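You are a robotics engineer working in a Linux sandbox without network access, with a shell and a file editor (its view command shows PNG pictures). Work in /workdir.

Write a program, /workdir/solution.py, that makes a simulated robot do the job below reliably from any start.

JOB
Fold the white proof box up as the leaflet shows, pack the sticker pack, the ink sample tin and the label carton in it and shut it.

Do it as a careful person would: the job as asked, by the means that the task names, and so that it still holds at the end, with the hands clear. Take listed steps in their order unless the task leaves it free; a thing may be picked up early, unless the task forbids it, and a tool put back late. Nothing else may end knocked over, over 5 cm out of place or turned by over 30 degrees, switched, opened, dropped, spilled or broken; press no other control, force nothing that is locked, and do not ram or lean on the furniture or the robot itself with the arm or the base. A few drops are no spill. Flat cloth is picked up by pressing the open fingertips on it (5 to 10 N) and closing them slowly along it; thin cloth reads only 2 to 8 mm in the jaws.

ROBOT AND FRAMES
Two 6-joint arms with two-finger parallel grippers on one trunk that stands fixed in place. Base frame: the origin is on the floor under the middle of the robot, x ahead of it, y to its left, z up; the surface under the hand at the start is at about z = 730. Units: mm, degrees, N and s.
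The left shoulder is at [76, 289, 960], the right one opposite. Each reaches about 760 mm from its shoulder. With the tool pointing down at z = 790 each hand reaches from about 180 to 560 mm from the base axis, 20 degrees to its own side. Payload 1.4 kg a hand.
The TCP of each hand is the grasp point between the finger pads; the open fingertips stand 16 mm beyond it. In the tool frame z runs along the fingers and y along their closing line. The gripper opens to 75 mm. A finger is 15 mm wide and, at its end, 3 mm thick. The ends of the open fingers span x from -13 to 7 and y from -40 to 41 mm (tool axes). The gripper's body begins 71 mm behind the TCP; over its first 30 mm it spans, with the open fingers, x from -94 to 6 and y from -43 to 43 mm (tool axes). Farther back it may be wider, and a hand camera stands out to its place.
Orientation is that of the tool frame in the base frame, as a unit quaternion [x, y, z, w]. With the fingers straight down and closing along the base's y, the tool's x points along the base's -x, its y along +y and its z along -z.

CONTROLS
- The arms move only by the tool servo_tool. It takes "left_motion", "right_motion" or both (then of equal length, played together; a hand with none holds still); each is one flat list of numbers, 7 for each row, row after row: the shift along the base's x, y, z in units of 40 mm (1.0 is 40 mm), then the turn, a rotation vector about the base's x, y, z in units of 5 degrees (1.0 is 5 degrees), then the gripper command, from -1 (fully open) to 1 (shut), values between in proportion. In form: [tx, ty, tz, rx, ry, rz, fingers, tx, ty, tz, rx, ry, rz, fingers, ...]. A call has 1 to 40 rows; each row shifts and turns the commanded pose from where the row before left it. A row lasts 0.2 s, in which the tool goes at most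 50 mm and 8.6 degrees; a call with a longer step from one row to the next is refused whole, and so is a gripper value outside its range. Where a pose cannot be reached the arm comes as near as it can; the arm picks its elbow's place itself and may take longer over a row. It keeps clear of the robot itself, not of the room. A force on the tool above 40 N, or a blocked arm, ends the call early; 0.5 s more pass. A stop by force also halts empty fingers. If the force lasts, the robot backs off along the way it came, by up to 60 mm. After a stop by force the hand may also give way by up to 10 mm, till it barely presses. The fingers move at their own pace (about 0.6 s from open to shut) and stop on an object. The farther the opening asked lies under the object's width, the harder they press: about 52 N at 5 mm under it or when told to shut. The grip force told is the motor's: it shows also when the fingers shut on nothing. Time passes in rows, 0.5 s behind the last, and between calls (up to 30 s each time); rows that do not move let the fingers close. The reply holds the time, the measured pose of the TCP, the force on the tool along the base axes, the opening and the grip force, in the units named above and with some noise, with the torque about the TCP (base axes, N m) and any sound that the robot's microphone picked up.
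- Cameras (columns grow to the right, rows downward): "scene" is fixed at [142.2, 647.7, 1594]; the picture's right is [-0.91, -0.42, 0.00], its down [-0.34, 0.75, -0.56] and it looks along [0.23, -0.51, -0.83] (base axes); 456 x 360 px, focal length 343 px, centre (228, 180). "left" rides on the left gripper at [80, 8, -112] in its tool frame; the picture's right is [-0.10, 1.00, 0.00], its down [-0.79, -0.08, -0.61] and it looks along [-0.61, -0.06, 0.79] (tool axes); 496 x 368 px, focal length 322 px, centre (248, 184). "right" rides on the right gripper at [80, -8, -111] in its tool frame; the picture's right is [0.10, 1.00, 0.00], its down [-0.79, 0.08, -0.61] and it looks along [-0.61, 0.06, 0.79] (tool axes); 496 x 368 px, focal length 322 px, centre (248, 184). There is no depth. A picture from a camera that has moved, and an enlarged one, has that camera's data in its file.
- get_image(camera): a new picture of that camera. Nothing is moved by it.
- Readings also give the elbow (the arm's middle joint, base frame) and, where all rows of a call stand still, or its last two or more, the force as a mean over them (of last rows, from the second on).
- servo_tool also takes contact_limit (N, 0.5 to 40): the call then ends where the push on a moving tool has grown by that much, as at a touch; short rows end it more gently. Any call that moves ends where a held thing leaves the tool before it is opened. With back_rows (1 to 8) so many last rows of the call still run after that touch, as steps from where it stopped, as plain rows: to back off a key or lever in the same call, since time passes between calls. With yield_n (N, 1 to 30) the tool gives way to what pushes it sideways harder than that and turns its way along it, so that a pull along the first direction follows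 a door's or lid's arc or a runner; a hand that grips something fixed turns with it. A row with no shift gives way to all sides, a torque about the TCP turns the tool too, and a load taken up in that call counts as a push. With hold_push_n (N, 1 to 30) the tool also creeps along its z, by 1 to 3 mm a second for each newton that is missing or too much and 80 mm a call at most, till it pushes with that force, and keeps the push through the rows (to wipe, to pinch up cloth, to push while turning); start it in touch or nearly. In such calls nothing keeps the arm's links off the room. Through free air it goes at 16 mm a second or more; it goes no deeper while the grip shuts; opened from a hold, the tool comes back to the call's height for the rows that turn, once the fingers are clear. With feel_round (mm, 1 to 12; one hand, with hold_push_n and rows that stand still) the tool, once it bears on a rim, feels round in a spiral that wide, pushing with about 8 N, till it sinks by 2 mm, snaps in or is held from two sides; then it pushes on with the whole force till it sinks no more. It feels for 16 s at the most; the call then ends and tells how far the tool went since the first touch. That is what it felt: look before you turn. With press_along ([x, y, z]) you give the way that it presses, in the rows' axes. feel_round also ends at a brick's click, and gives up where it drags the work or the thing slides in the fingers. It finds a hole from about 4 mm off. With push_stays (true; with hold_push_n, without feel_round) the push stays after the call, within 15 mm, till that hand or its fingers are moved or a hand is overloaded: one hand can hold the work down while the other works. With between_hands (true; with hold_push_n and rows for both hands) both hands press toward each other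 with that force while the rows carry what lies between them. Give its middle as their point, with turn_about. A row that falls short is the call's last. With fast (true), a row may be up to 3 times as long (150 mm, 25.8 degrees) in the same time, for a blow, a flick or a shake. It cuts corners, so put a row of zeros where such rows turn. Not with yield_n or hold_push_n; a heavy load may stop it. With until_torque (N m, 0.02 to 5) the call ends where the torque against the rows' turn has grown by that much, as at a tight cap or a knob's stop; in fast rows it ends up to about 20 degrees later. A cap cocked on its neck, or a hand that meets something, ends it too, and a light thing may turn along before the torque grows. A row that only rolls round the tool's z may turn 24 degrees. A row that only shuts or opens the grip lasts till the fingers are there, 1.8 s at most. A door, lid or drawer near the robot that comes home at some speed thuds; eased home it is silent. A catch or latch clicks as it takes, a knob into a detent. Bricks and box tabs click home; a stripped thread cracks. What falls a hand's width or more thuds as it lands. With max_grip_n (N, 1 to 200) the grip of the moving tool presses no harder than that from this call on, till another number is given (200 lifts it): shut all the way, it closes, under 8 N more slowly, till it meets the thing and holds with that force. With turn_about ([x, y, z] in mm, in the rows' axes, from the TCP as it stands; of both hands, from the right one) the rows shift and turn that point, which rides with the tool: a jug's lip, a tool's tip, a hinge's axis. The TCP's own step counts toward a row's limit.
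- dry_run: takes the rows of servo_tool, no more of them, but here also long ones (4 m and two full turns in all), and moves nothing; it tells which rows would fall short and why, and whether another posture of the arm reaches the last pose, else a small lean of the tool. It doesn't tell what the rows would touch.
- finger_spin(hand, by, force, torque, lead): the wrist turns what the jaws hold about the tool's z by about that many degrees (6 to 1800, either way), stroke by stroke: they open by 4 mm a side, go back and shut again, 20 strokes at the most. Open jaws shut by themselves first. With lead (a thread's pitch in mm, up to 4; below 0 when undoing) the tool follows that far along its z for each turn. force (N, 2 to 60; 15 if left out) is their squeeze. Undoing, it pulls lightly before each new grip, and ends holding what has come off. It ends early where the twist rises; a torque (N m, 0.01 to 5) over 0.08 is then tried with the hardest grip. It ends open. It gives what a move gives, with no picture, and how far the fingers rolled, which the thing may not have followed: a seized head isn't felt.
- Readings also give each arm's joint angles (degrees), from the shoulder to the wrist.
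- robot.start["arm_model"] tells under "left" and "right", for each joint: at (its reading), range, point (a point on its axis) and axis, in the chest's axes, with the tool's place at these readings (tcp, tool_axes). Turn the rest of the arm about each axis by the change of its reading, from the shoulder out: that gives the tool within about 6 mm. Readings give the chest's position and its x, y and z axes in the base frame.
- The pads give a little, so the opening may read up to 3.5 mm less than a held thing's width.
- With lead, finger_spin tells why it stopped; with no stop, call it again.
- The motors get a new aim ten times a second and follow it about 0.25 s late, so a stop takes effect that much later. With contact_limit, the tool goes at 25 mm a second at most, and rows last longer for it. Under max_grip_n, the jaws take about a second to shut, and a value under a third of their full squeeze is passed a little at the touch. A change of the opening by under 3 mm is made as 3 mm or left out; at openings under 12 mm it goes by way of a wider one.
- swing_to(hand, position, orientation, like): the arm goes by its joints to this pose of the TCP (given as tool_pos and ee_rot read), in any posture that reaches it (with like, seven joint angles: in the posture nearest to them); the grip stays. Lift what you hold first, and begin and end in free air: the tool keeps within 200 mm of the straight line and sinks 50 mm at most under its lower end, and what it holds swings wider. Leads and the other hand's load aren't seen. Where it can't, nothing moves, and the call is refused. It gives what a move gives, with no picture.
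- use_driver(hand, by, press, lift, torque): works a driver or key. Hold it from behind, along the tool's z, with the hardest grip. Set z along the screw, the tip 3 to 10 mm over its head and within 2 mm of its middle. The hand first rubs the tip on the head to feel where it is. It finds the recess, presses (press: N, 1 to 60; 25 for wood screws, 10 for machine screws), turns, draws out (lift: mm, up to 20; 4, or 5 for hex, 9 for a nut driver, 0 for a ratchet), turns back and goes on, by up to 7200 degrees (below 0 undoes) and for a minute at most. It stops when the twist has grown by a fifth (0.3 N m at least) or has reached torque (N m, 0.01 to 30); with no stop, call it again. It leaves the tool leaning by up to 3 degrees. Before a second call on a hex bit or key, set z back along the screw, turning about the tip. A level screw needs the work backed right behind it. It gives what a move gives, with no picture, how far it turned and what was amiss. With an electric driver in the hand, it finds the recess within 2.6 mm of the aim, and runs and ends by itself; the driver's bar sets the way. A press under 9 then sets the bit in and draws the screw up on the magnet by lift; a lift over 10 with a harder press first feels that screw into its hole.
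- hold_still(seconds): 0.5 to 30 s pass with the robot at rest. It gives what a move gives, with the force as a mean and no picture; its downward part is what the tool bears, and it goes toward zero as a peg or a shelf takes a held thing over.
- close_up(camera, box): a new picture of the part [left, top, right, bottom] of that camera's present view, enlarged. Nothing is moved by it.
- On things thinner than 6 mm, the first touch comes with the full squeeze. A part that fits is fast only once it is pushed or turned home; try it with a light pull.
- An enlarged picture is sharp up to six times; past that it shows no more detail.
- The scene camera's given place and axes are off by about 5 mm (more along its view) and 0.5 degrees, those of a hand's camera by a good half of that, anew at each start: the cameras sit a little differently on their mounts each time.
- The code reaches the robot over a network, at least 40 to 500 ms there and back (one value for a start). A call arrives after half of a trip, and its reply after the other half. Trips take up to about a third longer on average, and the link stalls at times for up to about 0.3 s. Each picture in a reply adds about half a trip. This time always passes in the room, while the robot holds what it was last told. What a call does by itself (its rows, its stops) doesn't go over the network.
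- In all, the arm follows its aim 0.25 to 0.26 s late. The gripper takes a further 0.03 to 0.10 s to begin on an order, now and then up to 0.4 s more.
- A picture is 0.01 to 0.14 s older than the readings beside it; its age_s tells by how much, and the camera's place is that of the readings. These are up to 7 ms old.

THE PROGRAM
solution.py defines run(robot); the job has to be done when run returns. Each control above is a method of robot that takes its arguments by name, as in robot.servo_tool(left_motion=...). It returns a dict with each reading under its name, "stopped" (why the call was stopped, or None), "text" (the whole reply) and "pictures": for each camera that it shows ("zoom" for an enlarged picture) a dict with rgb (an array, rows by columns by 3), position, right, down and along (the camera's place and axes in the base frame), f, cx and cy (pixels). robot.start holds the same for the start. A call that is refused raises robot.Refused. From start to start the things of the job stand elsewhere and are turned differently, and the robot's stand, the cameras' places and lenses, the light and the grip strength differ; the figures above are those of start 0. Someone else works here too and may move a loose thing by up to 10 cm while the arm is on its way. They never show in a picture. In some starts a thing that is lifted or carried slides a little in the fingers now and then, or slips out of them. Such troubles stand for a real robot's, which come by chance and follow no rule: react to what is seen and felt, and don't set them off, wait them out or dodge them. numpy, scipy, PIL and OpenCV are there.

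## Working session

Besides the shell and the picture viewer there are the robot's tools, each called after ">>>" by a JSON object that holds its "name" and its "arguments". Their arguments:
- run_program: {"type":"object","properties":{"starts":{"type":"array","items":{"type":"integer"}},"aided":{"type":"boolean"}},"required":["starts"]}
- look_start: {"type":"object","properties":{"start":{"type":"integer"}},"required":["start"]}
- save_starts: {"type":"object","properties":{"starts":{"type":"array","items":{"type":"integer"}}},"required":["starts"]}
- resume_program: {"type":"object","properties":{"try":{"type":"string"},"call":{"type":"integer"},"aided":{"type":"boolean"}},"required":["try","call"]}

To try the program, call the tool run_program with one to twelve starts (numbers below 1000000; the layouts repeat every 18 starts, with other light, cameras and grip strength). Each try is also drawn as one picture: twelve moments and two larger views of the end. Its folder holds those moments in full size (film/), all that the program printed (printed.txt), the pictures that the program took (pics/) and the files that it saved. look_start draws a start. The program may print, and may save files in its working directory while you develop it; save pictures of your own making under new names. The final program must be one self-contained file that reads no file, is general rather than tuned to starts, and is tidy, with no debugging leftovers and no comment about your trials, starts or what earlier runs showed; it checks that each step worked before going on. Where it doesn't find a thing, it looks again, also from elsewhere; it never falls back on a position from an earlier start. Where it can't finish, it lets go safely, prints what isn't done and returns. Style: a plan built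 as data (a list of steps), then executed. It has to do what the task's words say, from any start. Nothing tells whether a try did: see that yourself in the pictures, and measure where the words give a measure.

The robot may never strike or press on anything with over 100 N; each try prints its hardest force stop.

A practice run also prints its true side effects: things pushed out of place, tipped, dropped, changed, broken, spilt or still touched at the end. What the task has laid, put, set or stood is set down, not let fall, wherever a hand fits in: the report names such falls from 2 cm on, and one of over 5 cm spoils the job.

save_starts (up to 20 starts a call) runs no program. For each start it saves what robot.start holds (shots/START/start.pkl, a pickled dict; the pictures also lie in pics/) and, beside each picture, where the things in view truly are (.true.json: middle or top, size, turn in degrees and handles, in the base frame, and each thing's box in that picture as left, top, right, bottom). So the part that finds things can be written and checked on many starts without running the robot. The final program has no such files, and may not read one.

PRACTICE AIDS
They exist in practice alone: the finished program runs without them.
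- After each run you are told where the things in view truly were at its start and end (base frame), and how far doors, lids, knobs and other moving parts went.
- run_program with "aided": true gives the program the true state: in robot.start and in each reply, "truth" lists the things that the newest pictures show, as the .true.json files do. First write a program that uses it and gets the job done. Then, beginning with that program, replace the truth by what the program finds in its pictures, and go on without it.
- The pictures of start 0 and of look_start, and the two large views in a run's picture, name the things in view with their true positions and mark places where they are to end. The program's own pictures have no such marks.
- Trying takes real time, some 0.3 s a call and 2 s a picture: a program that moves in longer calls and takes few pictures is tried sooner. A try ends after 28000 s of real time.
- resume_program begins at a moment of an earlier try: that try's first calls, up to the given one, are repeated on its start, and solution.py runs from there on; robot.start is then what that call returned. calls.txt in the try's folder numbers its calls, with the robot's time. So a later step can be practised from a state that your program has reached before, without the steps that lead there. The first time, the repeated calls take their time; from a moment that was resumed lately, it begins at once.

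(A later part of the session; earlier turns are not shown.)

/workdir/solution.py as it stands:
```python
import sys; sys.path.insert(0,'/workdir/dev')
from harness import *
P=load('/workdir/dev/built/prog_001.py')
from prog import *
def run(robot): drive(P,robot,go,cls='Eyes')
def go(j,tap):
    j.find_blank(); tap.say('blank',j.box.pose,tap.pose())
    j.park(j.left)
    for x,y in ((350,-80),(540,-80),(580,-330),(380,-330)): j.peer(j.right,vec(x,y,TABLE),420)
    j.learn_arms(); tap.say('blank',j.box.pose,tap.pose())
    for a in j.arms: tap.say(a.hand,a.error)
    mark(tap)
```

```bash
cd /workdir; cat runs/073_start13/solution.py; echo ------; cat runs/051_start13/solution.py; echo -----; cat runs/049_start13/solution.py; echo ----; cat runs/044_start13/solution.py; ls runs | tail -50 | tr '\n' ' '; cat dev/devjob.py | head -80
```

```text
import sys
sys.path.insert(0,'/workdir/dev')
from devjob import *
def run(robot): drive(J,robot,13,go,('071_start13',506))
def go(j):
    L,R=j.arms['left'],j.arms['right']; M='M' in type(j.robot.r).__name__
    self=j; B=j.box.frame(); V=B.R[:,1]
    def hand(v,z,lean): return B*placed(turn(X, -lean) @ turn(Z, 90) @ fingers(), vec(0, v, z))
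    def pose(lid): return hand(*self.on_lid(90, lid, 22), 50 - .3 * (20 + lid))
    def front(v,z): return hand(v,z,-55)
    def on_flap(lid, flap, off=0):
        spot = complex(*self.on_lid(90, lid, 163.1, -MID)) + (30 - (off-2) * 1j) * cis(90 + lid + flap)
        return front(spot.real, spot.imag)
    S=dict(fore=0)
    def both(lid,down,T,note=''):
        for k in range(4):
            j.play((L,[Way(pose(lid),push=[(tip(), -down*Z-S['fore']*V)],speed=8)]),(R,[Way(T,speed=8)]))
            e=(L.true()(tip())-pose(lid)(tip()))@V
            if abs(e)<2 and np.linalg.norm(R.true()(tip())-T(tip()))<2: break
            S['fore']=np.clip(S['fore']+.3*e,-2,10); R.insist()
        j.st(L,B,f'{note} fore {S["fore"]:.1f}'); j.st(R,B,f'  right {B.inv()(T(tip()))}'); j.look()
    j.move(R,Way(front(-80,55),rows=3),Way(front(-80,60)))
    for v,z in ((-70,64),(-58,68),(-46,72)): both(66,9,front(v,z),'ramp')
    j.wait(10)
    for v,z in ((-62,68),(-80,64)): both(64,5,front(v,z),'ramp')
    R.extra[:]=0; S['fore']=1
    both(64,3,front(-118,66),'free')
    j.mark()
    lid,flap=j.box.angle['lid'],j.box.angle['lid flap']
    j.move(R,Way(on_flap(lid,flap,22))); both(64,3,on_flap(lid,flap,6),'before')
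    top=min(lid+3,70)
    for a,f,down in ((top,flap+10,3),(top,95,5),(top+2,108,8),(75,106,10),(79,102,12)): both(a,down,on_flap(a,f),f'{a:.0f} {f:.0f}')
    R.extra[:]=0; S['fore']=3
    both(80,14,front(-105,70),'off'); j.mark()
    if j.box.angle['lid flap']>80 or M:
        j.press_lid(R); j.mark(); j.wait(10); j.let_go(L); j.look(); j.let_go(R); j.look(); j.park(R); j.park(L); j.look(); j.wait(30); j.look()
------
import sys
sys.path.insert(0,'/workdir/dev')
from devjob import *
def run(robot): drive(J,robot,13,go,('049_start13',206))
def go(j):
    L,R=j.arms['left'],j.arms['right']
    R.extra*=0
    T=R.true(); j.move(R,Way(T,0,rows=2),max_grip_n=17); j.look('right')
    C=j.box.crease('front wall')
    T=C*placed(fingers(0,20,-1),vec(-3.4,-35,12))
    j.move(R,Way(T,0,push=[(tip(),-5*Z)],speed=6)); j.st(R,C,'down'); j.look('right')
    C=j.box.crease('front wall')
    def pose(arm, yaw, lean, tilt, z):
        return C * placed(turn(Y, -tilt) @ turn(X, lean) @ turn(Z, yaw) @ fingers(), vec(-4, 72, z))
    o = j.choose(product([L], (60, 90, 120, 240, 270, 300), (-20, -10), (10, 20)), lambda *o: [pose(*o, 70), pose(*o, 52)], lambda a, y, l, t: -.2 * (abs(l) + t))
    j.travel(L, pose(*o, 66), 0)
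    j.move(L, Way(pose(*o, 55), speed=8)); j.mark()
    for force in (12, 24, 30, 35):
        j.move(L, Way(pose(*o, 53), push=[(tip(), -force * Z)]))
        j.wait(3); j.st(L, C, f'press {force}'); j.st(R,C,'R'); j.look('right')
    for w in (12,0,14,0,18,0):
        j.move(R,Way(T,w,push=[(tip(),-5*Z)],rows=5),max_grip_n=30); j.st(R,C,f'w {w}'); j.look('right')
    j.mark()
-----
import sys
sys.path.insert(0,'/workdir/dev')
from devjob import *
def run(robot): drive(J,robot,13,go,('046_start13',140))
def go(j):
    L,R=j.arms['left'],j.arms['right']
    j.roll_front(R,L); j.press_top(L)
----
import sys
sys.path.insert(0,'/workdir/dev')
from devjob import *
def run(robot): drive(J,robot,13,go,('042_start13',11))
def go(j):
    L,R=j.arms['left'],j.arms['right']
    j.fold([L],'left side',(-40,-20,0,20,40)); j.mark()
    j.fold([L],'right side',(-40,-20,0,20,40)); j.mark()
    j.fold([L],'inner wall',(-15,0,15),strokes=1); j.mark()
    j.park(L)
    j.hold(R,(0,-110),(0,-20))
    j.roll_ear(L,'left back ear'); j.roll_ear(L,'right back ear'); j.let_go(R); j.mark()
    j.hold(R,(50,-128),(10,-20)); j.roll_ear(L,'left front ear'); j.let_go(R); j.park(L)
    j.hold(R,(-50,-128),(-10,-20)); j.roll_ear(L,'right front ear'); j.let_go(R); j.look(note='scene'); j.mark()
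033_start13 034_start13 035_start13 036_start13 037_start13 038_start13 039_start13 040_start13 041_start13 042_start13 043_start13 044_start13 045_start13 046_start13 047_start13 048_start13 049_start13 050_start13 051_start13 052_start13 053_start13 054_start13 055_start13 056_start13 057_start13 058_start13 059_start13 060_start13 061_start13 062_start13 063_start13 064_start13 065_start13 066_start13 067_start13 068_start13 069_start13 070_start13 071_start13 072_start13 073_start13 074_start0 074_start1 074_start2 074_start3 074_start4 074_start5 074_start6 074_start7 074_start8 """development scaffolding: logging, truth, checkpoints"""
import os,pickle,traceback,copy
from core import *
from an import boxpose
np.set_printoptions(precision=1,suppress=True,linewidth=200)
LOG=open('log.txt','w')
def log(*a): print(*a,file=LOG,flush=True)
SHORT={'left side':'LS','right side':'RS','front wall':'FW','wall top':'WT','inner wall':'IW','back wall':'BW','lid':'LID','lid flap':'FL','left lid wing':'LW','right lid wing':'RW','left front ear':'LFE','right front ear':'RFE','left back ear':'LBE','right back ear':'RBE'}
CAL={k:np.array(v[:9]) for k,v in pickle.load(open('/workdir/dev/cal2.pkl','rb')).items()}
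class Counted:
    def __init__(s,r): s.r=r; s.n=0; s.start=r.start; s.Refused=getattr(r,'Refused',Exception)
    def __getattr__(s,k):
        f=getattr(s.r,k)
        def g(**a): s.n+=1; return f(**a)
        return g
class Aided:
    def setup(s,robot,start,resume=None):
        s.robot=Counted(robot); s.rec=[]; s.truth={}
        if resume:
            d=pickle.load(open(f'/workdir/runs/{resume[0]}/state_{resume[1]}.pkl','rb')); s.__dict__.update(d); s.robot.n=resume[1]
            for a in s.arms.values(): a.__dict__.setdefault('extra',np.zeros(6))
            return
        st=robot.start
        s.arms={h:Arm(st,h) for h in('left','right')}
        for h,a in s.arms.items(): a.error=CAL[start,h].copy()
        s.box=Box(); s.scene={k:np.array(v) for k,v in st['pictures']['scene'].items()}; s.take(st['truth'])
    def take(s,truth):
        th={t['name']:t for t in truth}; s.truth.update(th)
        if 'white proof box' in th:
            o,yaw=boxpose(truth); s.box.pose=vec(o[0],o[1],yaw); s.z=th['white proof box']['centre'][2]
        for k in HINGES:
            if 'white proof box '+k in th: s.box.angle[k]=th['white proof box '+k]['now']
        return th
    def look(s,c='scene',at=(0,0,20),size=380,note=''):
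        if c=='scene':
            from an import proj
            p=s.scene; P=s.box.frame()(at); q=proj(p,P); k=size/2*p['f']/np.linalg.norm(P-p['position'])
            r=s.robot.close_up(camera='scene',box=[int(max(0,q[0]-k*1.27)),int(max(0,q[1]-k)),int(min(456,q[0]+k*1.27)),int(min(360,q[1]+k))])
        else: r=s.robot.get_image(camera=c)
        old=dict(s.box.angle); th=s.take(r['truth'])
        s.rec.append(dict(cam=c,pic=list(r['pictures'].values())[0],q={h:a.q.copy() for h,a in s.arms.items()},w={h:a.opening for h,a in s.arms.items()},truth=r['truth'],box=copy.deepcopy(s.box)))
        b=th.get('white proof box',{})
        log(f'  pic{len(s.rec)-1} {note}',s.box.pose,'z',getattr(s,'z',0),'tilt',b.get('tilt'),' '.join(f"{v}={s.box.angle[k]:.0f}" for k,v in SHORT.items() if abs(s.box.angle[k]-old[k])>.7))
    def mark(s,note=''):
        pickle.dump({k:v for k,v in s.__dict__.items() if k not in('robot','rec','look')},open(f'state_{s.robot.n}.pkl','wb')); log('== call',s.robot.n,note)
    def st(s,arm,F,note='',pt=None):
        T=F.inv()*arm.true()
        log('   ',note,T(tip() if pt is None else pt),'w',arm.opening,'sq',arm.squeeze,'F',F.R.T@arm.force,'lead %.0f'%np.linalg.norm(arm.command.p-arm.told.p))
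    def heard(s,reply):
        ex=[l[:160] for l in reply['text'].split('\n') if l and not l.startswith(('time','left_','right_','chest','left joints allow','right joints allow','stops so'))]
        if ex or reply['stopped']: log('  !!',s.robot.n,*ex)
def drive(cls,robot,start,fn,resume=None):
    j=cls(); j.setup(robot,start,resume)
    try: fn(j)
    except Exception: log(traceback.format_exc()[-700:])
    finally: pickle.dump(j.rec,open('rec.pkl','wb'))
from ops import *
import ops
class J(Aided,Job):
    def note(s,*a): log('  ',*a)
    def things(s):
        out=[np.zeros((0,3))]
        for k,(a,b,h) in {'sticker pack':(40,25,759),'ink sample tin':(22,22,767),'label carton':(38,23,765),'proofs board':(70,140,745)}.items():
            t=s.truth.get(k)
            if t: out.append(planar(*t['centre'][:2],t['yaw'],h)(np.insert(along_edges(np.array([(a,b),(-a,b),(-a,-b),(a,-b)],float),15),2,0,axis=1)))
        return np.concatenate(out)
def tips(j,arm,note=''):
    r=j.robot.close_up(camera=arm.hand,box=[130,90,370,230]); j.take(r['truth']); j.rec.append(dict(cam='zoom',pic=list(r['pictures'].values())[0])); log('  zoom',len(j.rec)-1,note)
J.tips=tips
def why(j,options,poses,but=(),top=6):
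    points=np.r_[j.box.raised(but),j.things()]; out=[]
    for o in options:
        arm=o[0]; beside=spheres(j.other(arm),j.other(arm).q); M=[]
        for T in poses(*o):
            q,m=arm.solve(T); S=spheres(arm,q); M.append([m,room(T,points)-3,trunk_gap(S)/2,gap(S,beside)/2])
        M=np.array(M); out.append((M.min(),o[1:],M.min(0),M.argmin(0)))
    for r in sorted(out,key=lambda r:-r[0])[:top]: log('why',r[1],'ik,room,trunk,other',r[2],r[3])
_choose=Job.choose
def choose(j,options,poses,cost,but=()):
    options=list(options)
```

View /workdir/start0/pics/000_scene.png

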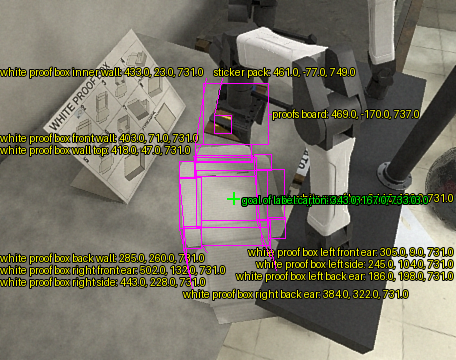

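```bash
cd /workdir; cat runs/044_start13/log.txt | cut -c1-170 | head -90; ls runs/00[1-3]*; 
```

```text
   dry every row is in reach
   choose 11.7 left (0, 0, 1, 46)
    pinch [ 2.  -3.5 -2.8] w 53.1 sq 15.4 F [ 4.2 -2.  25.4] M [11. 74. -4.]
    top [ 0.9 -3.3 -0.4] w 46.1 sq 12.6 F [ 7.1 -1.3 20.4] M [21. 26. -1.]
  pic0 top [384.6 206.8  -8.6] z 731.0 tilt 0 LS=49
    pinch [ 6.  -4.3 -1.9] w 44.2 sq 14.9 F [ 3.  -1.8 24.5] M [ 6. 54. -7.]
    top [ 0.7 -3.7 -0.6] w 43.2 sq 10.2 F [ 6.8 -1.4 20.7] M [ 0. 25.  4.]
  pic1 top [384.  207.1  -8.7] z 731.0 tilt 0 LS=69
    pinch [ 7.3 -5.7 -1.9] w 34.2 sq 2.2 F [ 2.2 -0.7 24.5] M [ 4. 47.  2.]
    shut [ 4.9 -4.6 -1.1] w 2.6 sq 26.4 F [ 3.  -2.3 21.9] M [ 5. 19. -8.]
    rolled 45 [-4.9  0.9  2.4] w 3.2 sq 31.8 F [-4.4 -1.3 16.7] M [ 29. 155.  15.]
    waited [-5.1  1.1  2.4] w 2.6 sq 29.8 F [-5.5 -1.1 14.7] M [21. 78.  4.]
  pic2 top [391.3 203.2  -7.2] z 731.0 tilt 0 LS=131
  pic3 done [380.  204.2  -8.1] z 732.0 tilt 0 LS=78
== call 31 
   dry every row is in reach
   choose 12 left (0, 0, 1, 50)
    pinch [-13.5  -1.5  -5.2] w 57.3 sq 11.2 F [ 6.  -1.3 24.8] M [10. 67. 12.]
    top [-13.   -1.1  -6.9] w 32.6 sq 0.0 F [ 2.  -0.7 10.6] M [1. 1. 5.]
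  pic4 top [380.  204.1  -8.2] z 731.0 tilt 0 LS=77 RS=7
    pinch [-10.8  -0.1  -5.3] w 52.8 sq 13.9 F [ 3.6 -1.  24.3] M [13. 57.  7.]
    top [-9.8 -0.3 -7.1] w 33.3 sq 0.0 F [ 2.7 -0.9 11.6] M [ 6.  1. 15.]
  pic5 top [376.7 204.6  -8.5] z 731.0 tilt 0 LS=77 RS=11
    pinch [-7.3  0.7 -5.3] w 46.4 sq 14.7 F [ 3.5 -0.2 25.7] M [-0. 57.  4.]
    top [-8.7  0.2 -6. ] w 45.8 sq 11.3 F [-1.1 -0.6 15.2] M [ 9. 36.  8.]
  pic6 top [377.2 204.1  -8.3] z 731.0 tilt 0 LS=77 RS=62
  !! 48 stopped in row 6 (left hand): the force on the tool passed its limit at 40 N (the readings are from after the stop); the commanded pose is now the measured one
    pinch [-3.9  1.1 -4.3] w 33.6 sq 5.5 F [ 0.5  0.1 26.1] M [ 6. 48.  9.]
    shut [-8.4 -0.4 -5. ] w 2.6 sq 26.2 F [ 3.7  1.2 21.6] M [ 3. 21.  1.]
    rolled 50 [-0.3  0.1 -4.6] w 4.5 sq 34.0 F [ 0.1 -5.3 19.5] M [ 61. 221. 103.]
    waited [-0.6 -0.3 -4.8] w 3.8 sq 31.2 F [-1.3 -2.9 17.7] M [ 38. 163.  56.]
  pic7 top [386.4 203.4  -9.1] z 731.0 tilt 0 LS=77 RS=138 RFE=-6
  pic8 done [389.2 200.7  -9. ] z 732.0 tilt 0 LS=77 RS=82 RFE=-1
== call 55 
   dry every row is in reach
   choose 8.8 left (-15, 0, -1, 50)
    pinch [ -6.5 -15.5  -2.1] w 53.8 sq 9.4 F [ 2.1  0.8 26.1] M [-7. 46. -1.]
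    top [ -4.6 -14.1  -1.2] w 47.7 sq 10.5 F [ 5.4  1.  20.1] M [-15.  15.   9.]
  pic9 top [389.  199.5  -8.9] z 732.0 tilt 0 LS=77 RS=82 WT=6 IW=51 RFE=-1
  pic10 done [389.2 200.5  -9. ] z 732.0 tilt 0 LS=77 RS=82 WT=1 IW=26 RFE=-1
== call 68 
   dry every row is in reach
   choose 12 right (180, -40)
   dry every row is in reach
   choose 12 left (-1, 0, 83)
    ear [-96.2 119.2  23.4] w 2.2 sq 48.6 F [ 0.1 -0.9  0. ] M [4. 4. 4.]
    ear top [-72.6  53.1  26.7] w 2.6 sq 26.2 F [ 1.1 -1.4 -1. ] M [38. -1. 19.]
  pic11 top [389.5 200.3  -9.1] z 732.0 tilt 0 LS=82 RS=82 WT=1 IW=26 RFE=-1 LBE=142 RBE=-1
  pic12 done [389.5 200.3  -9.1] z 732.0 tilt 0 LS=78 RS=82 WT=1 IW=26 RFE=-1 LBE=84 RBE=-1?
   dry every row is in reach
   choose 12 left (-1, 0, 83)
    ear [ 93.8 120.2  29.7] w 2.2 sq 38.1 F [-0.9  0.1  5.6] M [-3.  9. -1.]
    ear top [68.9 55.5 32.4] w 2.2 sq 26.3 F [-1.2  0.1  1.3] M [-5. -1. -3.]
  pic13 top [389.5 200.3  -9.1] z 731.0 tilt 0 LS=78 RS=85 WT=1 IW=26 RFE=-1 LBE=84 RBE=142
  pic14 done [389.6 200.2  -9.1] z 732.0 tilt 0 LS=78 RS=82 WT=1 IW=26 RFE=-1 LBE=84 RBE=81
== call 97 
   dry every row is in reach
   choose 12 right (210, -40)
   dry every row is in reach
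   choose 3.1 left (1, 0, 78)
  !! 102 the left forearm leant on something, up to 8 N
    ear [ -95.6 -121.1   22. ] w 2.6 sq 49.3 F [-0.6  0.7  1.3] M [-6.  3. -5.]
    ear top [-76.7 -62.2  28.7] w 2.6 sq 22.6 F [ 0.7 -4.1 -1.5] M [14. -1.  5.]
  pic15 top [384.3 196.   -7.2] z 733.0 tilt 1 LS=77 RS=66 FW=-6 WT=4 IW=14 BW=1 LFE=141 RFE=-12 LBE=84 RBE=81?
  pic16 done [384.8 195.1  -7.4] z 732.0 tilt 0 LS=75 RS=65 FW=-2 WT=2 IW=14 LFE=84 RFE=-9 LBE=84 RBE=81
   dry every row is in reach
   choose 12 right (165, -40)
   dry every row is in reach
   choose 1.7 left (1, 0, 83)
    ear [  97.4 -116.8   21.4] w 2.2 sq 41.9 F [-5.9  1.2  1.8] M [ 8. -5.  2.]
    ear top [ 70.2 -55.9  26.7] w 2.6 sq 27.2 F [ 1.7 -1.8 -0.8] M [25.  1. 22.]
  pic17 top [385.8 194.2  -7.4] z 732.0 tilt 0 LS=75 RS=83 FW=-1 IW=11 LFE=84 RFE=140 LBE=84 RBE=81?
  pic18 done [386.1 194.   -7.6] z 732.0 tilt 0 LS=75 RS=82 IW=11 LFE=84 RFE=81 LBE=84 RBE=81
  pic19 scene [386.1 194.   -7.6] z 732.0 tilt 0 LS=75 RS=82 IW=14 LFE=84 RFE=81 LBE=84 RBE=81
== call 132 
runs/002_start10:
calls.txt
film
film.png
pics
printed.txt
solution.py

runs/003_start9:
pics
```

```bash
cd /workdir; for r in 049 051 073; do echo == $r; cat runs/${r}_start13/log.txt | cut -c1-150 | head -60; done
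```

```text
== 049
   dry every row is in reach
   choose 6.3 right (20, -1)
    94 5 w0 [101.7 -34.4  -0.2] w 0.0 sq 38.7 F [6.6 4.7 1. ] M [  9. -21.  -1.]
    90 22 w0 [ 92.1 -39.   21.4] w 0.0 sq 39.2 F [10.4 -1.   3.8] M [  8. -13.  -5.]
    72 41 w0 [ 67.9 -36.3  45.2] w 0.0 sq 38.9 F [ 0.7 -1.7 -1.3] M [4. 4. 0.]
    56 56 w0 [ 54.8 -35.3  58.1] w 0.0 sq 39.3 F [ 2.7 -2.5 -2. ] M [  2. -13.  -4.]
    39 68 w0 [ 37.5 -35.2  70.9] w 0.0 sq 39.2 F [ 1.5  1.1 -0.5] M [-3. -1.  2.]
    20 76 w0 [ 19.8 -33.9  77.5] w 0.0 sq 38.5 F [ 1.6 -0.8 -0.8] M [-2. -8. -1.]
    0 80 w0 [ -5.3 -32.9  86.7] w 0.0 sq 38.8 F [0.7 0.6 2.6] M [ 2.  0. -5.]
    -14 78 w0 [-14.4 -34.4  81.1] w 0.0 sq 39.2 F [2.5 0.3 2.5] M [-3.  5. -2.]
    -22 68 w0 [-26.8 -34.3  72.9] w 0.0 sq 38.4 F [0.9 1.1 5.7] M [-4. -4.  2.]
  pic0  [384.8 197.9  -9.5] z 731.0 tilt 0 LS=76 RS=80 FW=91 WT=12 IW=42 LFE=94 RFE=96 LBE=84 RBE=81
    -25 56 w50 [-30.6 -34.2  62.2] w 50.6 sq 1.9 F [ 1.3 -0.3  8.1] M [-3. 22.  1.]
  pic1  [384.8 197.9  -9.5] z 731.0 tilt 0 LS=77 RS=80 FW=91 WT=17 IW=60 LFE=98 RFE=95 LBE=84 RBE=81
    -25 45 w50 [-32.2 -33.   54.6] w 50.6 sq 1.8 F [ 1.3 -0.9 14.4] M [-10.  29.   8.]
  pic2  [384.8 197.9  -9.5] z 731.0 tilt 0 LS=79 RS=80 FW=92 WT=16 IW=74 LFE=100 RFE=102 LBE=84 RBE=81
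  !! 192 right hand out of reach, approached as far as the arm can: row 1 (row 1: the arm would meet the robot's body; short by 4.0 mm and 1.0 degrees
    -22 34 w40 [-29.  -35.1  47.2] w 39.7 sq 0.5 F [ 2.4 -1.6 22.5] M [-11.  32.  11.]
  pic3  [384.8 197.9  -9.5] z 731.0 tilt 0 LS=81 RS=81 FW=92 WT=16 IW=82 LFE=100 RFE=100 LBE=84 RBE=81
  !! 197 stopped in row 1 (right hand): the held thing left the tool; the commanded pose is now the measured one
    -17 26 w24 [-22.4 -28.4   7. ] w 24.3 sq 1.8 F [0.1 0.3 0.8] M [-3.  5.  0.]
  pic4  [382.9 194.9  -8.4] z 732.0 tilt 0 LS=87 RS=87 FW=90 WT=41 IW=120 LFE=90 RFE=90 LBE=84 RBE=81
    -9 20 w8 [ -6.2 -35.7  17.2] w 9.9 sq 15.8 F [-1.1  1.7 -2.2] M [-2. -2. -4.]
  pic5  [378.2 190.8  -9. ] z 737.0 tilt 4 LS=88 RS=88 FW=90 WT=58 IW=121 BW=4 LFE=90 RFE=90 LBE=84 RBE=81
    squeezed [  2.1 -37.1  17.1] w 9.0 sq 52.0 F [-2.4  1.7 -3.3] M [ -8. -23.  -8.]
  pic6  [375.8 187.7  -9. ] z 738.0 tilt 3 LS=88 RS=88 FW=90 WT=60 IW=120 BW=3 LFE=90 RFE=90 LBE=84 RBE=81
== call 206 
   dry left hand would fall short: row 5, 6, 7, 8, 9, 10 (row 5: the arm would meet the other arm; short by 4.0 mm and 4.0 degrees; another posture of
   dry left hand would fall short: row 6, 7, 8, 9, 10 (row 6: the arm would meet the other arm; short by 25.0 mm and 23.0 degrees; another posture of 
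   dry left hand would fall short: row 5, 6, 7, 8, 9, 10 (row 5: the arm would meet the other arm; short by 7.0 mm and 7.0 degrees; no clear posture r
   dry every row is in reach
   choose 6.9 left (120, -10, 10)
    press 8 [-4.8 55.  55.1] w 0.0 sq 40.1 F [0.9 1.7 9.7] M [-9.  2.  0.]
  pic7  [365. 193.  -9.] z 738.0 tilt 4 LS=88 RS=88 FW=90 WT=60 IW=119 BW=1 LID=1 LFE=90 RFE=90 LBE=84 RBE=81
    press 16 [-5.3 54.7 52.5] w 0.0 sq 39.8 F [ 0.7  0.3 17.7] M [-5. -2.  4.]
  pic8  [365. 193.  -9.] z 738.0 tilt 4 LS=88 RS=88 FW=90 WT=60 IW=119 BW=1 LID=1 LFE=90 RFE=90 LBE=84 RBE=81
  !! 222 left hand out of reach, approached as far as the arm can: row 2 (row 2: the arm would meet the other arm; short by 11.0 mm and 1.0 degrees)
    press 24 [-5.6 54.8 52.2] w 0.0 sq 40.3 F [ 2.   2.9 21.6] M [-11.   1.   3.]
  pic9  [365. 193.  -9.] z 738.0 tilt 4 LS=88 RS=88 FW=90 WT=60 IW=119 BW=1 LID=1 LFE=90 RFE=90 LBE=84 RBE=81
  !! 225 left hand out of reach, approached as far as the arm can: row 1 (row 1: the arm would meet the other arm; short by 39.0 mm and 7.0 degrees)
    press 30 [-5.6 54.8 52.2] w 0.0 sq 39.6 F [ 1.6  2.5 21.9] M [-14.   3.   6.]
  pic10  [365. 193.  -9.] z 738.0 tilt 4 LS=88 RS=88 FW=90 WT=60 IW=119 BW=1 LID=1 LFE=90 RFE=90 LBE=84 RBE=81
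  !! 228 left hand out of reach, approached as far as the arm can: row 1 (row 1: the arm would meet the other arm; short by 37.0 mm and 7.0 degrees)
    press 35 [-5.8 54.3 51.9] w 0.0 sq 40.5 F [ 1.1  2.5 21.2] M [-17.   4.   5.]
  pic11  [365. 193.  -9.] z 738.0 tilt 4 LS=88 RS=88 FW=90 WT=60 IW=119 BW=1 LID=1 LFE=90 RFE=90 LBE=84 RBE=81
  pic12  [365. 193.  -8.] z 737.0 tilt 4 LS=88 RS=88 FW=90 WT=60 IW=119 BW=1 LID=1 LFE=90 RFE=90 LBE=84 RBE=81
== call 232 
  !! 233 left hand out of reach, approached as far as the arm can: row 1 (row 1: the arm would meet the other arm; short by 28.0 mm and 6.0 degrees)
  pic13  [365. 193.  -8.] z 737.0 tilt 4 LS=88 RS=88 FW=90 WT=60 IW=119 BW=1 LID=1 LFE=90 RFE=90 LBE=84 RBE=81
== 051
  pic0  [374. 184.  -8.] z 739.0 tilt 3 LS=88 RS=88 FW=90 WT=60 IW=120 BW=2 LID=1 LFE=90 RFE=90 LBE=84 RBE=81
    down [  0.7 -31.2   5.2] w 9.0 sq 16.5 F [-5.2  2.7  3.5] M [-11.   9.  -7.]
  pic1  [371.  179.8  -9.2] z 731.0 tilt 0 LS=88 RS=88 FW=90 WT=60 IW=120 LFE=90 RFE=90 LBE=84 RBE=81
   dry left hand would fall short: row 8, 9, 10 (row 8: joint 4 at its end (1 is at the shoulder); short by 24.0 mm and 22.0 degrees; no clear posture
   dry every row is in reach
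   choose 12 left (120, -10, 20)
== call 217 
    press 12 [-6.7 73.4 50.5] w 0.0 sq 40.6 F [ 0.9  3.7 12.5] M [-5. -8.  1.]
    R [ -2.4 -28.2   4.4] w 9.0 sq 16.8 F [-3.4  1.8  1.6] M [-11.   2.  -3.]
  pic2  [370. 179.  -9.] z 731.0 tilt 0 LS=88 RS=88 FW=90 WT=60 IW=119 LFE=90 RFE=90 LBE=84 RBE=81
    press 24 [-6.6 72.5 48.2] w 0.0 sq 40.3 F [ 1.3  2.6 23. ] M [ -5. -12.   6.]
    R [ -3.2 -27.9   5.2] w 9.0 sq 16.4 F [-3.5  2.2  2.6] M [-8.  6. -1.]
  pic3  [370. 179.  -9.] z 731.0 tilt 0 LS=88 RS=88 FW=90 WT=61 IW=119 LFE=90 RFE=90 LBE=84 RBE=81
    press 30 [-7.5 70.8 45.7] w 0.0 sq 40.2 F [ 0.6  0.3 27.4] M [ -7. -18.  12.]
    R [ -3.1 -27.9   5.2] w 9.0 sq 16.5 F [-3.4  1.4  2.1] M [-9.  8. -3.]
  pic4  [370. 179.  -9.] z 731.0 tilt 0 LS=88 RS=88 FW=90 WT=62 IW=117 LFE=90 RFE=90 LBE=84 RBE=81
    press 35 [-7.6 69.3 42.9] w 0.0 sq 39.8 F [-0.3  1.1 29.2] M [ -9. -25.   6.]
    R [ -2.5 -28.2   4.8] w 9.0 sq 17.0 F [-3.4  1.8  2.9] M [-9. -1.  1.]
  pic5  [370. 179.  -9.] z 731.0 tilt 0 LS=88 RS=88 FW=90 WT=66 IW=114 LFE=90 RFE=90 LBE=84 RBE=81
  !! 230 heard: click, click
    w 12 [ -0.8 -28.1   4.4] w 12.2 sq 0.6 F [-1.   1.3  5.1] M [-7. -1. -3.]
  pic6  [370. 179.  -9.] z 731.0 tilt 0 LS=89 RS=89 FW=90 WT=88 IW=92 LFE=90 RFE=90 LBE=84 RBE=81
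    w 0 [ -0.6 -28.2   4. ] w 8.6 sq 35.6 F [1.9 0.1 4.7] M [0. 5. 4.]
  pic7  [369. 179.  -9.] z 732.0 tilt 0 LS=89 RS=89 FW=90 WT=89 IW=91 LFE=90 RFE=90 LBE=84 RBE=81
    w 14 [  0.1 -27.7   4.8] w 13.8 sq 0.5 F [-3.   1.   5.3] M [-3. -7. -1.]
  pic8  [369. 179.  -9.] z 731.0 tilt 0 LS=89 RS=89 FW=90 WT=90 IW=90 LFE=90 RFE=90 LBE=84 RBE=81
    w 0 [ -0.5 -27.9   4. ] w 9.0 sq 33.8 F [-0.4  1.2  5.7] M [-10.   0.   6.]
  pic9  [369. 178.  -8.] z 731.0 tilt 0 LS=89 RS=89 FW=90 WT=90 IW=90 LFE=90 RFE=90 LBE=84 RBE=81
    w 18 [  3.1 -27.8   4.8] w 17.9 sq 0.1 F [-2.   1.   4.9] M [-3.  1.  3.]
  pic10  [369. 178.  -8.] z 731.0 tilt 0 LS=89 RS=89 FW=90 WT=91 IW=90 LFE=90 RFE=90 LBE=84 RBE=81
    w 0 [  0.8 -28.3   4.3] w 9.0 sq 33.2 F [2.4 0.2 3.5] M [ 1. 15.  9.]
  pic11  [368. 178.  -8.] z 731.0 tilt 0 LS=89 RS=89 FW=90 WT=92 IW=89 LFE=90 RFE=90 LBE=84 RBE=81
== call 241 
== 073
    ramp fore 2.6 [-0.7 68.8 56.2] w 0.0 sq 0.6 F [-1.3  1.9  8.9] lead 18
      right [ -0. -70.  64.] [ -0.9 -68.6  64.1] w 0.0 sq 8.2 F [ 0.2 -0.4 -0.6] lead 14
  pic0  [378. 131.  -4.] z 731.0 tilt 0 BW=89 LID=66 FL=78
    ramp fore 3.0 [-0.8 68.2 56.9] w 0.0 sq 0.1 F [-3.   2.8  9.5] lead 18
      right [  0. -58.  68.] [ -0.7 -57.9  67.7] w 0.0 sq 8.1 F [-2.4 -3.  -0.4] lead 12
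  pic1  [378. 131.  -4.] z 731.0 tilt 0 BW=90 LID=62 FL=92
    ramp fore 3.0 [-0.4 69.  58. ] w 0.0 sq 0.0 F [ 2.3  3.1 10.1] lead 19
      right [ -0. -46.  72.] [ -1.2 -46.4  71.3] w 0.0 sq 8.1 F [-3.1 -4.2 -0.1] lead 12
  pic2  [378. 131.  -4.] z 731.0 tilt 0 LID=59 FL=106
    ramp fore 2.2 [-0.5 65.9 59.2] w 0.0 sq 0.5 F [-0.4  0.7  4.6] lead 10
      right [ -0. -62.  68.] [ -0.5 -61.8  69.8] w 0.0 sq 7.9 F [ 1.1  1.  -0.3] lead 3
  pic3  [378. 128.  -4.] z 731.0 tilt 0 FL=65
    ramp fore 1.4 [-0.6 66.7 58.5] w 0.0 sq 0.3 F [-0.4 -0.5  6.1] lead 11
      right [  0. -80.  64.] [ -0.8 -80.8  63.1] w 0.0 sq 7.9 F [ 0.5  1.  -2.4] lead 8
  pic4  [378. 128.  -4.] z 731.0 tilt 0 
    free fore 0.7 [-0.6 67.1 59. ] w 0.0 sq 0.5 F [-2.6 -0.6  2.6] lead 7
      right [   0. -118.   66.] [  -1.3 -118.    65.7] w 0.0 sq 8.5 F [ 1.6  1.7 -1.6] lead 5
  pic5  [378. 128.  -4.] z 731.0 tilt 0 
== call 529 
    before fore 0.7 [-0.6 67.1 59. ] w 0.0 sq 0.5 F [-2.2 -1.1  3.2] lead 7
      right [  0.  -79.5 123.8] [  1.  -79.4 125. ] w 0.0 sq 8.0 F [-0.5 -1.7  0.1] lead 4
  pic6  [378. 128.  -4.] z 731.0 tilt 0 
    61 75 fore 0.7 [-0.7 68.  59.1] w 0.0 sq 0.8 F [-0.5  0.3  2.4] lead 6
      right [  0.  -75.7 106.6] [ -1.7 -76.5 105.2] w 0.0 sq 8.2 F [-1.4 -1.2  0.6] lead 5
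  pic7  [377. 129.  -4.] z 731.0 tilt 0 BW=88 LID=65 FL=72
    61 95 fore 1.5 [-0.8 69.8 58.3] w 0.0 sq 0.1 F [-1.1  0.5  4.4] lead 9
      right [  0.  -66.8 101.5] [ -0.2 -65.6 101.5] w 0.0 sq 7.8 F [-1.  -3.6  1.8] lead 7
  pic8  [377. 129.  -4.] z 731.0 tilt 0 BW=84 LID=68 FL=90
    63 108 fore 3.1 [-1.1 68.5 56.7] w 0.0 sq 1.0 F [1.9 4.1 8.2] lead 15
      right [  0.  -61.8  94.7] [  1.1 -62.   92.9] w 0.0 sq 7.8 F [ 0.  -4.3  1.3] lead 12
  pic9  [377. 129.  -4.] z 731.0 tilt 0 LID=71 FL=106
    75 106 fore 3.1 [-0.6 65.3 52.4] w 0.0 sq 0.1 F [ 1.1  3.6 10.2] lead 19
      right [  0.  -68.5  63.7] [ -3.6 -70.8  60.7] w 0.0 sq 8.1 F [-3.  -5.2  0.9] lead 22
  pic10  [377. 129.  -4.] z 731.0 tilt 0 BW=87 LID=83
    79 102 fore 3.3 [-1.2 65.3 50.8] w 0.0 sq 0.0 F [ 1.1  4.7 12.7] lead 23
      right [ -0.  -71.1  52.6] [ -0.7 -71.4  50.9] w 0.0 sq 8.1 F [-3.9 -6.1  2.3] lead 24
  pic11  [377. 129.  -4.] z 731.0 tilt 0 LID=86
    off fore 2.7 [-1.2 64.1 47.5] w 0.0 sq 0.0 F [-0.6  1.2 11.8] lead 26
      right [   0. -105.   70.] [  -0.3 -105.9   70.2] w 0.0 sq 7.9 F [ 1.3  2.6 -2.2] lead 5
  pic12  [377. 129.  -4.] z 731.0 tilt 0 BW=89 LID=93 FL=86
== call 557 
   dry every row is in reach
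   choose 12 right (90, -10)
    75 [  0.1 -54.3  75.9] w 0.0 sq 8.5 F [-1.1 -1.   0.8] lead 8
  pic13  [377. 129.  -4.] z 731.0 tilt 0 
    62 [ -0.5 -54.9  62.7] w 0.0 sq 7.8 F [ 0.4 -0.3  1.6] lead 8
  pic14  [377. 129.  -4.] z 731.0 tilt 0 
    53 [ -0.1 -55.8  52.9] w 0.0 sq 8.4 F [-0.8 -1.2  0.9] lead 7
  pic15  [377. 129.  -4.] z 731.0 tilt 0 
    8 N [ -3.2 -61.5  42.6] w 0.0 sq 7.8 F [-1.7 -3.8  6.9] lead 34
  pic16  [377. 129.  -4.] z 731.0 tilt 0 
    14 N [ -3.1 -61.4  42. ] w 0.0 sq 8.1 F [ 2.8  1.7 13.2] lead 60
  pic17  [377. 129.  -4.] z 731.0 tilt 0 
== call 569 
  pic18  [377. 129.  -4.] z 731.0 tilt 0 
  pic19  [377. 129.  -4.] z 732.0 tilt 0 BW=88 LID=95 FL=85
  pic20  [377. 129.  -4.] z 732.0 tilt 0 
  pic21  [377. 129.  -4.] z 732.0 tilt 0 
```

```bash
cd /workdir; for r in 057 070 071; do echo == $r; tail -n +4 runs/${r}_start13/solution.py | cut -c1-220; done; echo; grep -v "^   dry" runs/070_start13/log.txt | cut -c1-140 | grep -E "pic|==|choose|!!" | head -70
```

```text
== 057
def run(robot): drive(J,robot,13,go,('052_start13',248))
def go(j):
    L,R=j.arms['left'],j.arms['right']
    sync(j,L); sync(j,R)
    T=R.true()
    for d in ((45,0,0),(-45,0,0)):
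        j.read(j.robot.servo_tool(right_motion=[*map(float,np.array(d)/40),0,0,0,-1]*12))
    off(R,'after out of reach'); sync(j,R)
    j.mark()
    j.fold(L,'right lid wing',(-20,0,20)); j.mark()
    j.fold(L,'left lid wing',(-20,0,20)); j.mark()
== 070
def run(robot): drive(J,robot,13,go,('069_start13',442))
def go(j):
    L,R=j.arms['left'],j.arms['right']; M='M' in type(j.robot.r).__name__
    if M: j.look=lambda *a,note='':j.box.angle.update({'half':{'lid':29,'back wall':22},'raised':{'lid':27,'back wall':46}}.get(note,{}))
    j.raise_lid(L); j.let_go(R); j.mark()
    if M: j.look=lambda *a,note='':j.box.angle.update({'lid':66,'back wall':90})
    j.shut_lid(L,R)
    j.press_lid(R); j.mark(); j.wait(10); j.let_go(L); j.look(); j.let_go(R); j.let_go(R); j.look(); j.wait(30); j.look()
== 071
def run(robot): drive(J,robot,13,go,('070_start13',486))
def go(j):
    L,R=j.arms['left'],j.arms['right']; M='M' in type(j.robot.r).__name__
    if M: j.look=lambda *a,note='':j.box.angle.update({'lid':66,'back wall':90})
    j.shut_lid(L,R)
    j.press_lid(R); j.mark(); j.wait(10); j.let_go(L); j.look(); j.let_go(R); j.look(); j.park(R); j.park(L); j.look(); j.wait(30); j.look()

   choose 9.8 left (90, 35)
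  pic0  [378. 131.  -5.] z 731.0 tilt 0 BW=43 LID=65 LBE=86 RBE=86
  pic1 half [378. 131.  -5.] z 731.0 tilt 0 BW=19 LID=33 LBE=85
   choose 3.8 left (90, 50)
  pic2  [378. 131.  -5.] z 731.0 tilt 0 BW=23 LID=38
  pic3  [378. 131.  -5.] z 731.0 tilt 0 BW=29
  pic4  [378. 131.  -5.] z 731.0 tilt 0 BW=38
  pic5  [378. 131.  -5.] z 731.0 tilt 0 BW=53 LID=39 LBE=87 RBE=87
  pic6  [378. 131.  -5.] z 731.0 tilt 0 BW=66 LID=37 LBE=88 RBE=88
  pic7  [378. 131.  -5.] z 731.0 tilt 0 BW=78 LID=32 LBE=89 RBE=89
  pic8  [378. 131.  -5.] z 731.0 tilt 0 BW=90 LID=17 LBE=90 RBE=90
  pic9 raised [378. 131.  -4.] z 731.0 tilt 0 BW=42 LID=31 FL=62 LBE=86 RBE=86
== call 486 
   choose 12 right (90, -50)
   choose 12 left (90, 50)
  pic10  [378. 131.  -4.] z 731.0 tilt 0 
  pic11  [378. 130.  -4.] z 731.0 tilt 0 BW=60 LID=33 LBE=87 RBE=87
  pic12  [378. 129.  -4.] z 731.0 tilt 0 BW=80 LID=39 LBE=89 RBE=89
  pic13  [378. 129.  -4.] z 731.0 tilt 0 BW=90 LID=51 LBE=90 RBE=90
  pic14  [377. 128.  -4.] z 731.0 tilt 0 LID=54
  pic15  [377. 127.  -4.] z 731.0 tilt 0 LID=59
  pic16  [376. 123.  -4.] z 731.0 tilt 0 LID=51
== call 506 
  pic17  [376. 123.  -4.] z 731.0 tilt 0 LID=52 FL=68
  pic18  [376. 122.  -4.] z 731.0 tilt 0 FL=78
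  pic19  [375. 116.  -4.] z 731.0 tilt 0 LID=50 FL=96
  pic20  [373.  95.  -2.] z 731.0 tilt 0 LID=56 FL=142
  pic21  [374.  69.   2.] z 731.0 tilt 0 LID=62 FL=153
  pic22  [371.  44.   5.] z 731.0 tilt 0 LID=68 FL=145
  pic23  [371.  39.   5.] z 731.0 tilt 0 LID=83 FL=60
== call 520 
   choose 12 right (90, -10)
  pic24  [371.  39.   5.] z 731.0 tilt 0 
  pic25  [371.  39.   5.] z 731.0 tilt 0 FL=57
  pic26  [371.  39.   5.] z 731.0 tilt 0 LID=85 FL=45
  pic27  [371.  39.   5.] z 731.0 tilt 0 LID=88 FL=10
  pic28  [371.  39.   5.] z 731.0 tilt 0 LID=89 FL=-4
== call 533 
  pic29  [370.  39.   5.] z 731.0 tilt 0 FL=-13
  pic30  [370.  37.   5.] z 732.0 tilt 0 BW=80 LID=59 FL=15 RW=87 LBE=89 RBE=89
  pic31  [370.  37.   5.] z 732.0 tilt 0 FL=16
```

```bash
cd /workdir; ls runs/001*; ls runs/001*/pics; ls runs/074_start0 runs/074_start0/pics | head -30; for i in 0 3 6 8; do echo == $i; grep -v "^    " runs/074_start$i/log.txt | cut -c1-200; done
```

```text
runs/074_start0:
calls.txt
film
film.png
log.txt
pics
printed.txt
rec.pkl
solution.py
start.pkl
state_99.pkl

runs/074_start0/pics:
000_left.json
000_left.png
000_right.json
000_right.png
000_scene.json
000_scene.png
006_right.json
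006_right.png
011_right.json
011_right.png
016_right.json
016_right.png
021_right.json
021_right.png
026_right.json
026_right.png
031_right.json
== 0
blank [340. 170.  32.] [343.9 165.8  32. ]
blank [351.8 163.1  32.1] [343.9 165.9  32. ]
left [-0.6 -0.4  0.8 -2.  -1.  -0.7  2.  -3.2 -2.  -2.7 -0.3  3.6 -0.   0.3  0.2]
right [-0.5 -0.1  0.6 -2.1  0.5 -0.6 -2.   3.2 -3.8 -3.5 -1.1 -1.6 -0.  -0.1 -0.1]
== 99 t149 
end 99 t149
== 3
blank [490. 130. -36.] [504.2 131.8 -33.7]
  !! 1 travel<park head pan, tilt: [0.1, 57.8]
  !! 3 travel<view head pan, tilt: [0.1, 57.8]
  !! 4 wait<view head pan, tilt: [0.1, 57.8]
  !! 7 travel<view head pan, tilt: [0.1, 57.8]
  !! 8 wait<view head pan, tilt: [0.1, 57.8]
  !! 11 travel<view head pan, tilt: [0.1, 57.8]
  !! 12 wait<view head pan, tilt: [0.1, 57.8]
  !! 15 travel<view head pan, tilt: [0.1, 57.8]
  !! 16 wait<view head pan, tilt: [0.1, 57.8]
  !! 19 travel<view head pan, tilt: [0.1, 57.8]
  !! 20 wait<view head pan, tilt: [0.1, 57.8]
  !! 23 travel<view head pan, tilt: [0.1, 57.8]
  !! 24 wait<view head pan, tilt: [0.1, 57.8]
  !! 27 travel<view head pan, tilt: [0.1, 57.8]
  !! 28 wait<view head pan, tilt: [0.1, 57.8]
  !! 31 travel<view head pan, tilt: [0.1, 57.8]
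  !! 32 wait<view head pan, tilt: [0.1, 57.8]
  !! 35 travel<view head pan, tilt: [0.1, 57.8]
  !! 36 wait<view head pan, tilt: [0.1, 57.8]
  !! 39 travel<view head pan, tilt: [0.1, 57.8]
  !! 40 wait<view head pan, tilt: [0.1, 57.8]
  !! 43 travel<view head pan, tilt: [0.1, 57.8]
  !! 44 wait<view head pan, tilt: [0.1, 57.8]
  !! 47 travel<view head pan, tilt: [0.1, 57.8]
  !! 48 wait<view head pan, tilt: [0.1, 57.8]
  !! 51 travel<view head pan, tilt: [0.1, 57.8]
  !! 52 wait<view head pan, tilt: [0.1, 57.8]
  !! 55 travel<view head pan, tilt: [0.1, 57.8]
  !! 56 wait<view head pan, tilt: [0.1, 57.8]
  !! 59 travel<view head pan, tilt: [0.1, 57.8]
  !! 60 wait<view head pan, tilt: [0.1, 57.8]
  !! 63 travel<view head pan, tilt: [0.1, 57.8]
  !! 64 wait<view head pan, tilt: [0.1, 57.8]
  !! 66 travel<park head pan, tilt: [0.1, 57.8]
  !! 68 travel<view head pan, tilt: [0.1, 57.8]
  !! 69 wait<view head pan, tilt: [0.1, 57.8]
  !! 72 travel<view head pan, tilt: [0.1, 57.8]
  !! 73 wait<view head pan, tilt: [0.1, 57.8]
  !! 76 travel<view head pan, tilt: [0.1, 57.8]
  !! 77 wait<view head pan, tilt: [0.1, 57.8]
  !! 80 travel<view head pan, tilt: [0.1, 57.8]
  !! 81 wait<view head pan, tilt: [0.1, 57.8]
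  !! 84 travel<view head pan, tilt: [0.1, 57.8]
  !! 85 wait<view head pan, tilt: [0.1, 57.8]
  !! 88 travel<view head pan, tilt: [0.1, 57.8]
  !! 89 wait<view head pan, tilt: [0.1, 57.8]
  !! 92 travel<view head pan, tilt: [0.1, 57.8]
  !! 93 wait<view head pan, tilt: [0.1, 57.8]
  !! 96 travel<view head pan, tilt: [0.1, 57.8]
  !! 97 wait<view head pan, tilt: [0.1, 57.8]
  !! 100 travel<view head pan, tilt: [0.1, 57.8]
  !! 101 wait<view head pan, tilt: [0.1, 57.8]
  !! 104 travel<view head pan, tilt: [0.1, 57.8]
  !! 105 wait<view head pan, tilt: [0.1, 57.8]
  !! 108 travel<view head pan, tilt: [0.1, 57.8]
  !! 109 wait<view head pan, tilt: [0.1, 57.8]
  !! 112 travel<view head pan, tilt: [0.1, 57.8]
  !! 113 wait<view head pan, tilt: [0.1, 57.8]
blank [511.9 133.3 -33.5] [504.2 131.8 -33.7]
left [-0.4 -0.4  0.5 -2.1  0.5  0.   1.5 -1.5 -2.5 -1.7 -0.7  0.5 -0.1 -0.   0. ]
right [-0.4 -0.3 -0.3 -2.  -0.8 -2.  -1.5  1.5 -6.  -1.5  2.2  3.1 -0.4  0.  -0. ]
== 114 t194 
end 114 t194
== 6
blank [380. 130.  -4.] [366.4 137.   -0.1]
  !! 84 travel<view left hand out of reach, approached as far as the arm can: row 2 (row 2: the arm would meet the robot's body; short by 6.0 mm and 3.0 degrees)
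  !! 87 travel<view left hand out of reach, approached as far as the arm can: row 2 (row 2: the arm would meet the robot's body; short by 9.0 mm and 7.0 degrees)
(j,tap)
  File "solution.py", line 10, in go
  File "/workdir/dev/built/prog_001.py", line 835, in learn_arms
  File "/workdir/dev/built/prog_001.py", line 788, in view
  File "/workdir/dev/built/prog_001.py", line 728, in travel
prog.Trouble: the left hand is held up on its way

end 87 t105
== 8
blank [430. 290.   4.] [425.4 292.9   4.9]
blank [420.2 291.4   5.1] [425.4 292.9   4.9]
left [-0.2 -0.8  0.9 -0.7  0.2  1.8 -4.9 -1.2 -4.3  0.7 -0.2 -2.6 -0.2 -0.1 -0. ]
right [-0.3 -0.1  0.2  1.4 -0.7 -0.3  4.9  1.2 -5.1 -3.5  2.1  1.4 -0.   0.  -0. ]
== 90 t124 
end 90 t124ls: cannot access 'runs/001*': No such file or directory
ls: cannot access 'runs/001*/pics': No such file or directory
```

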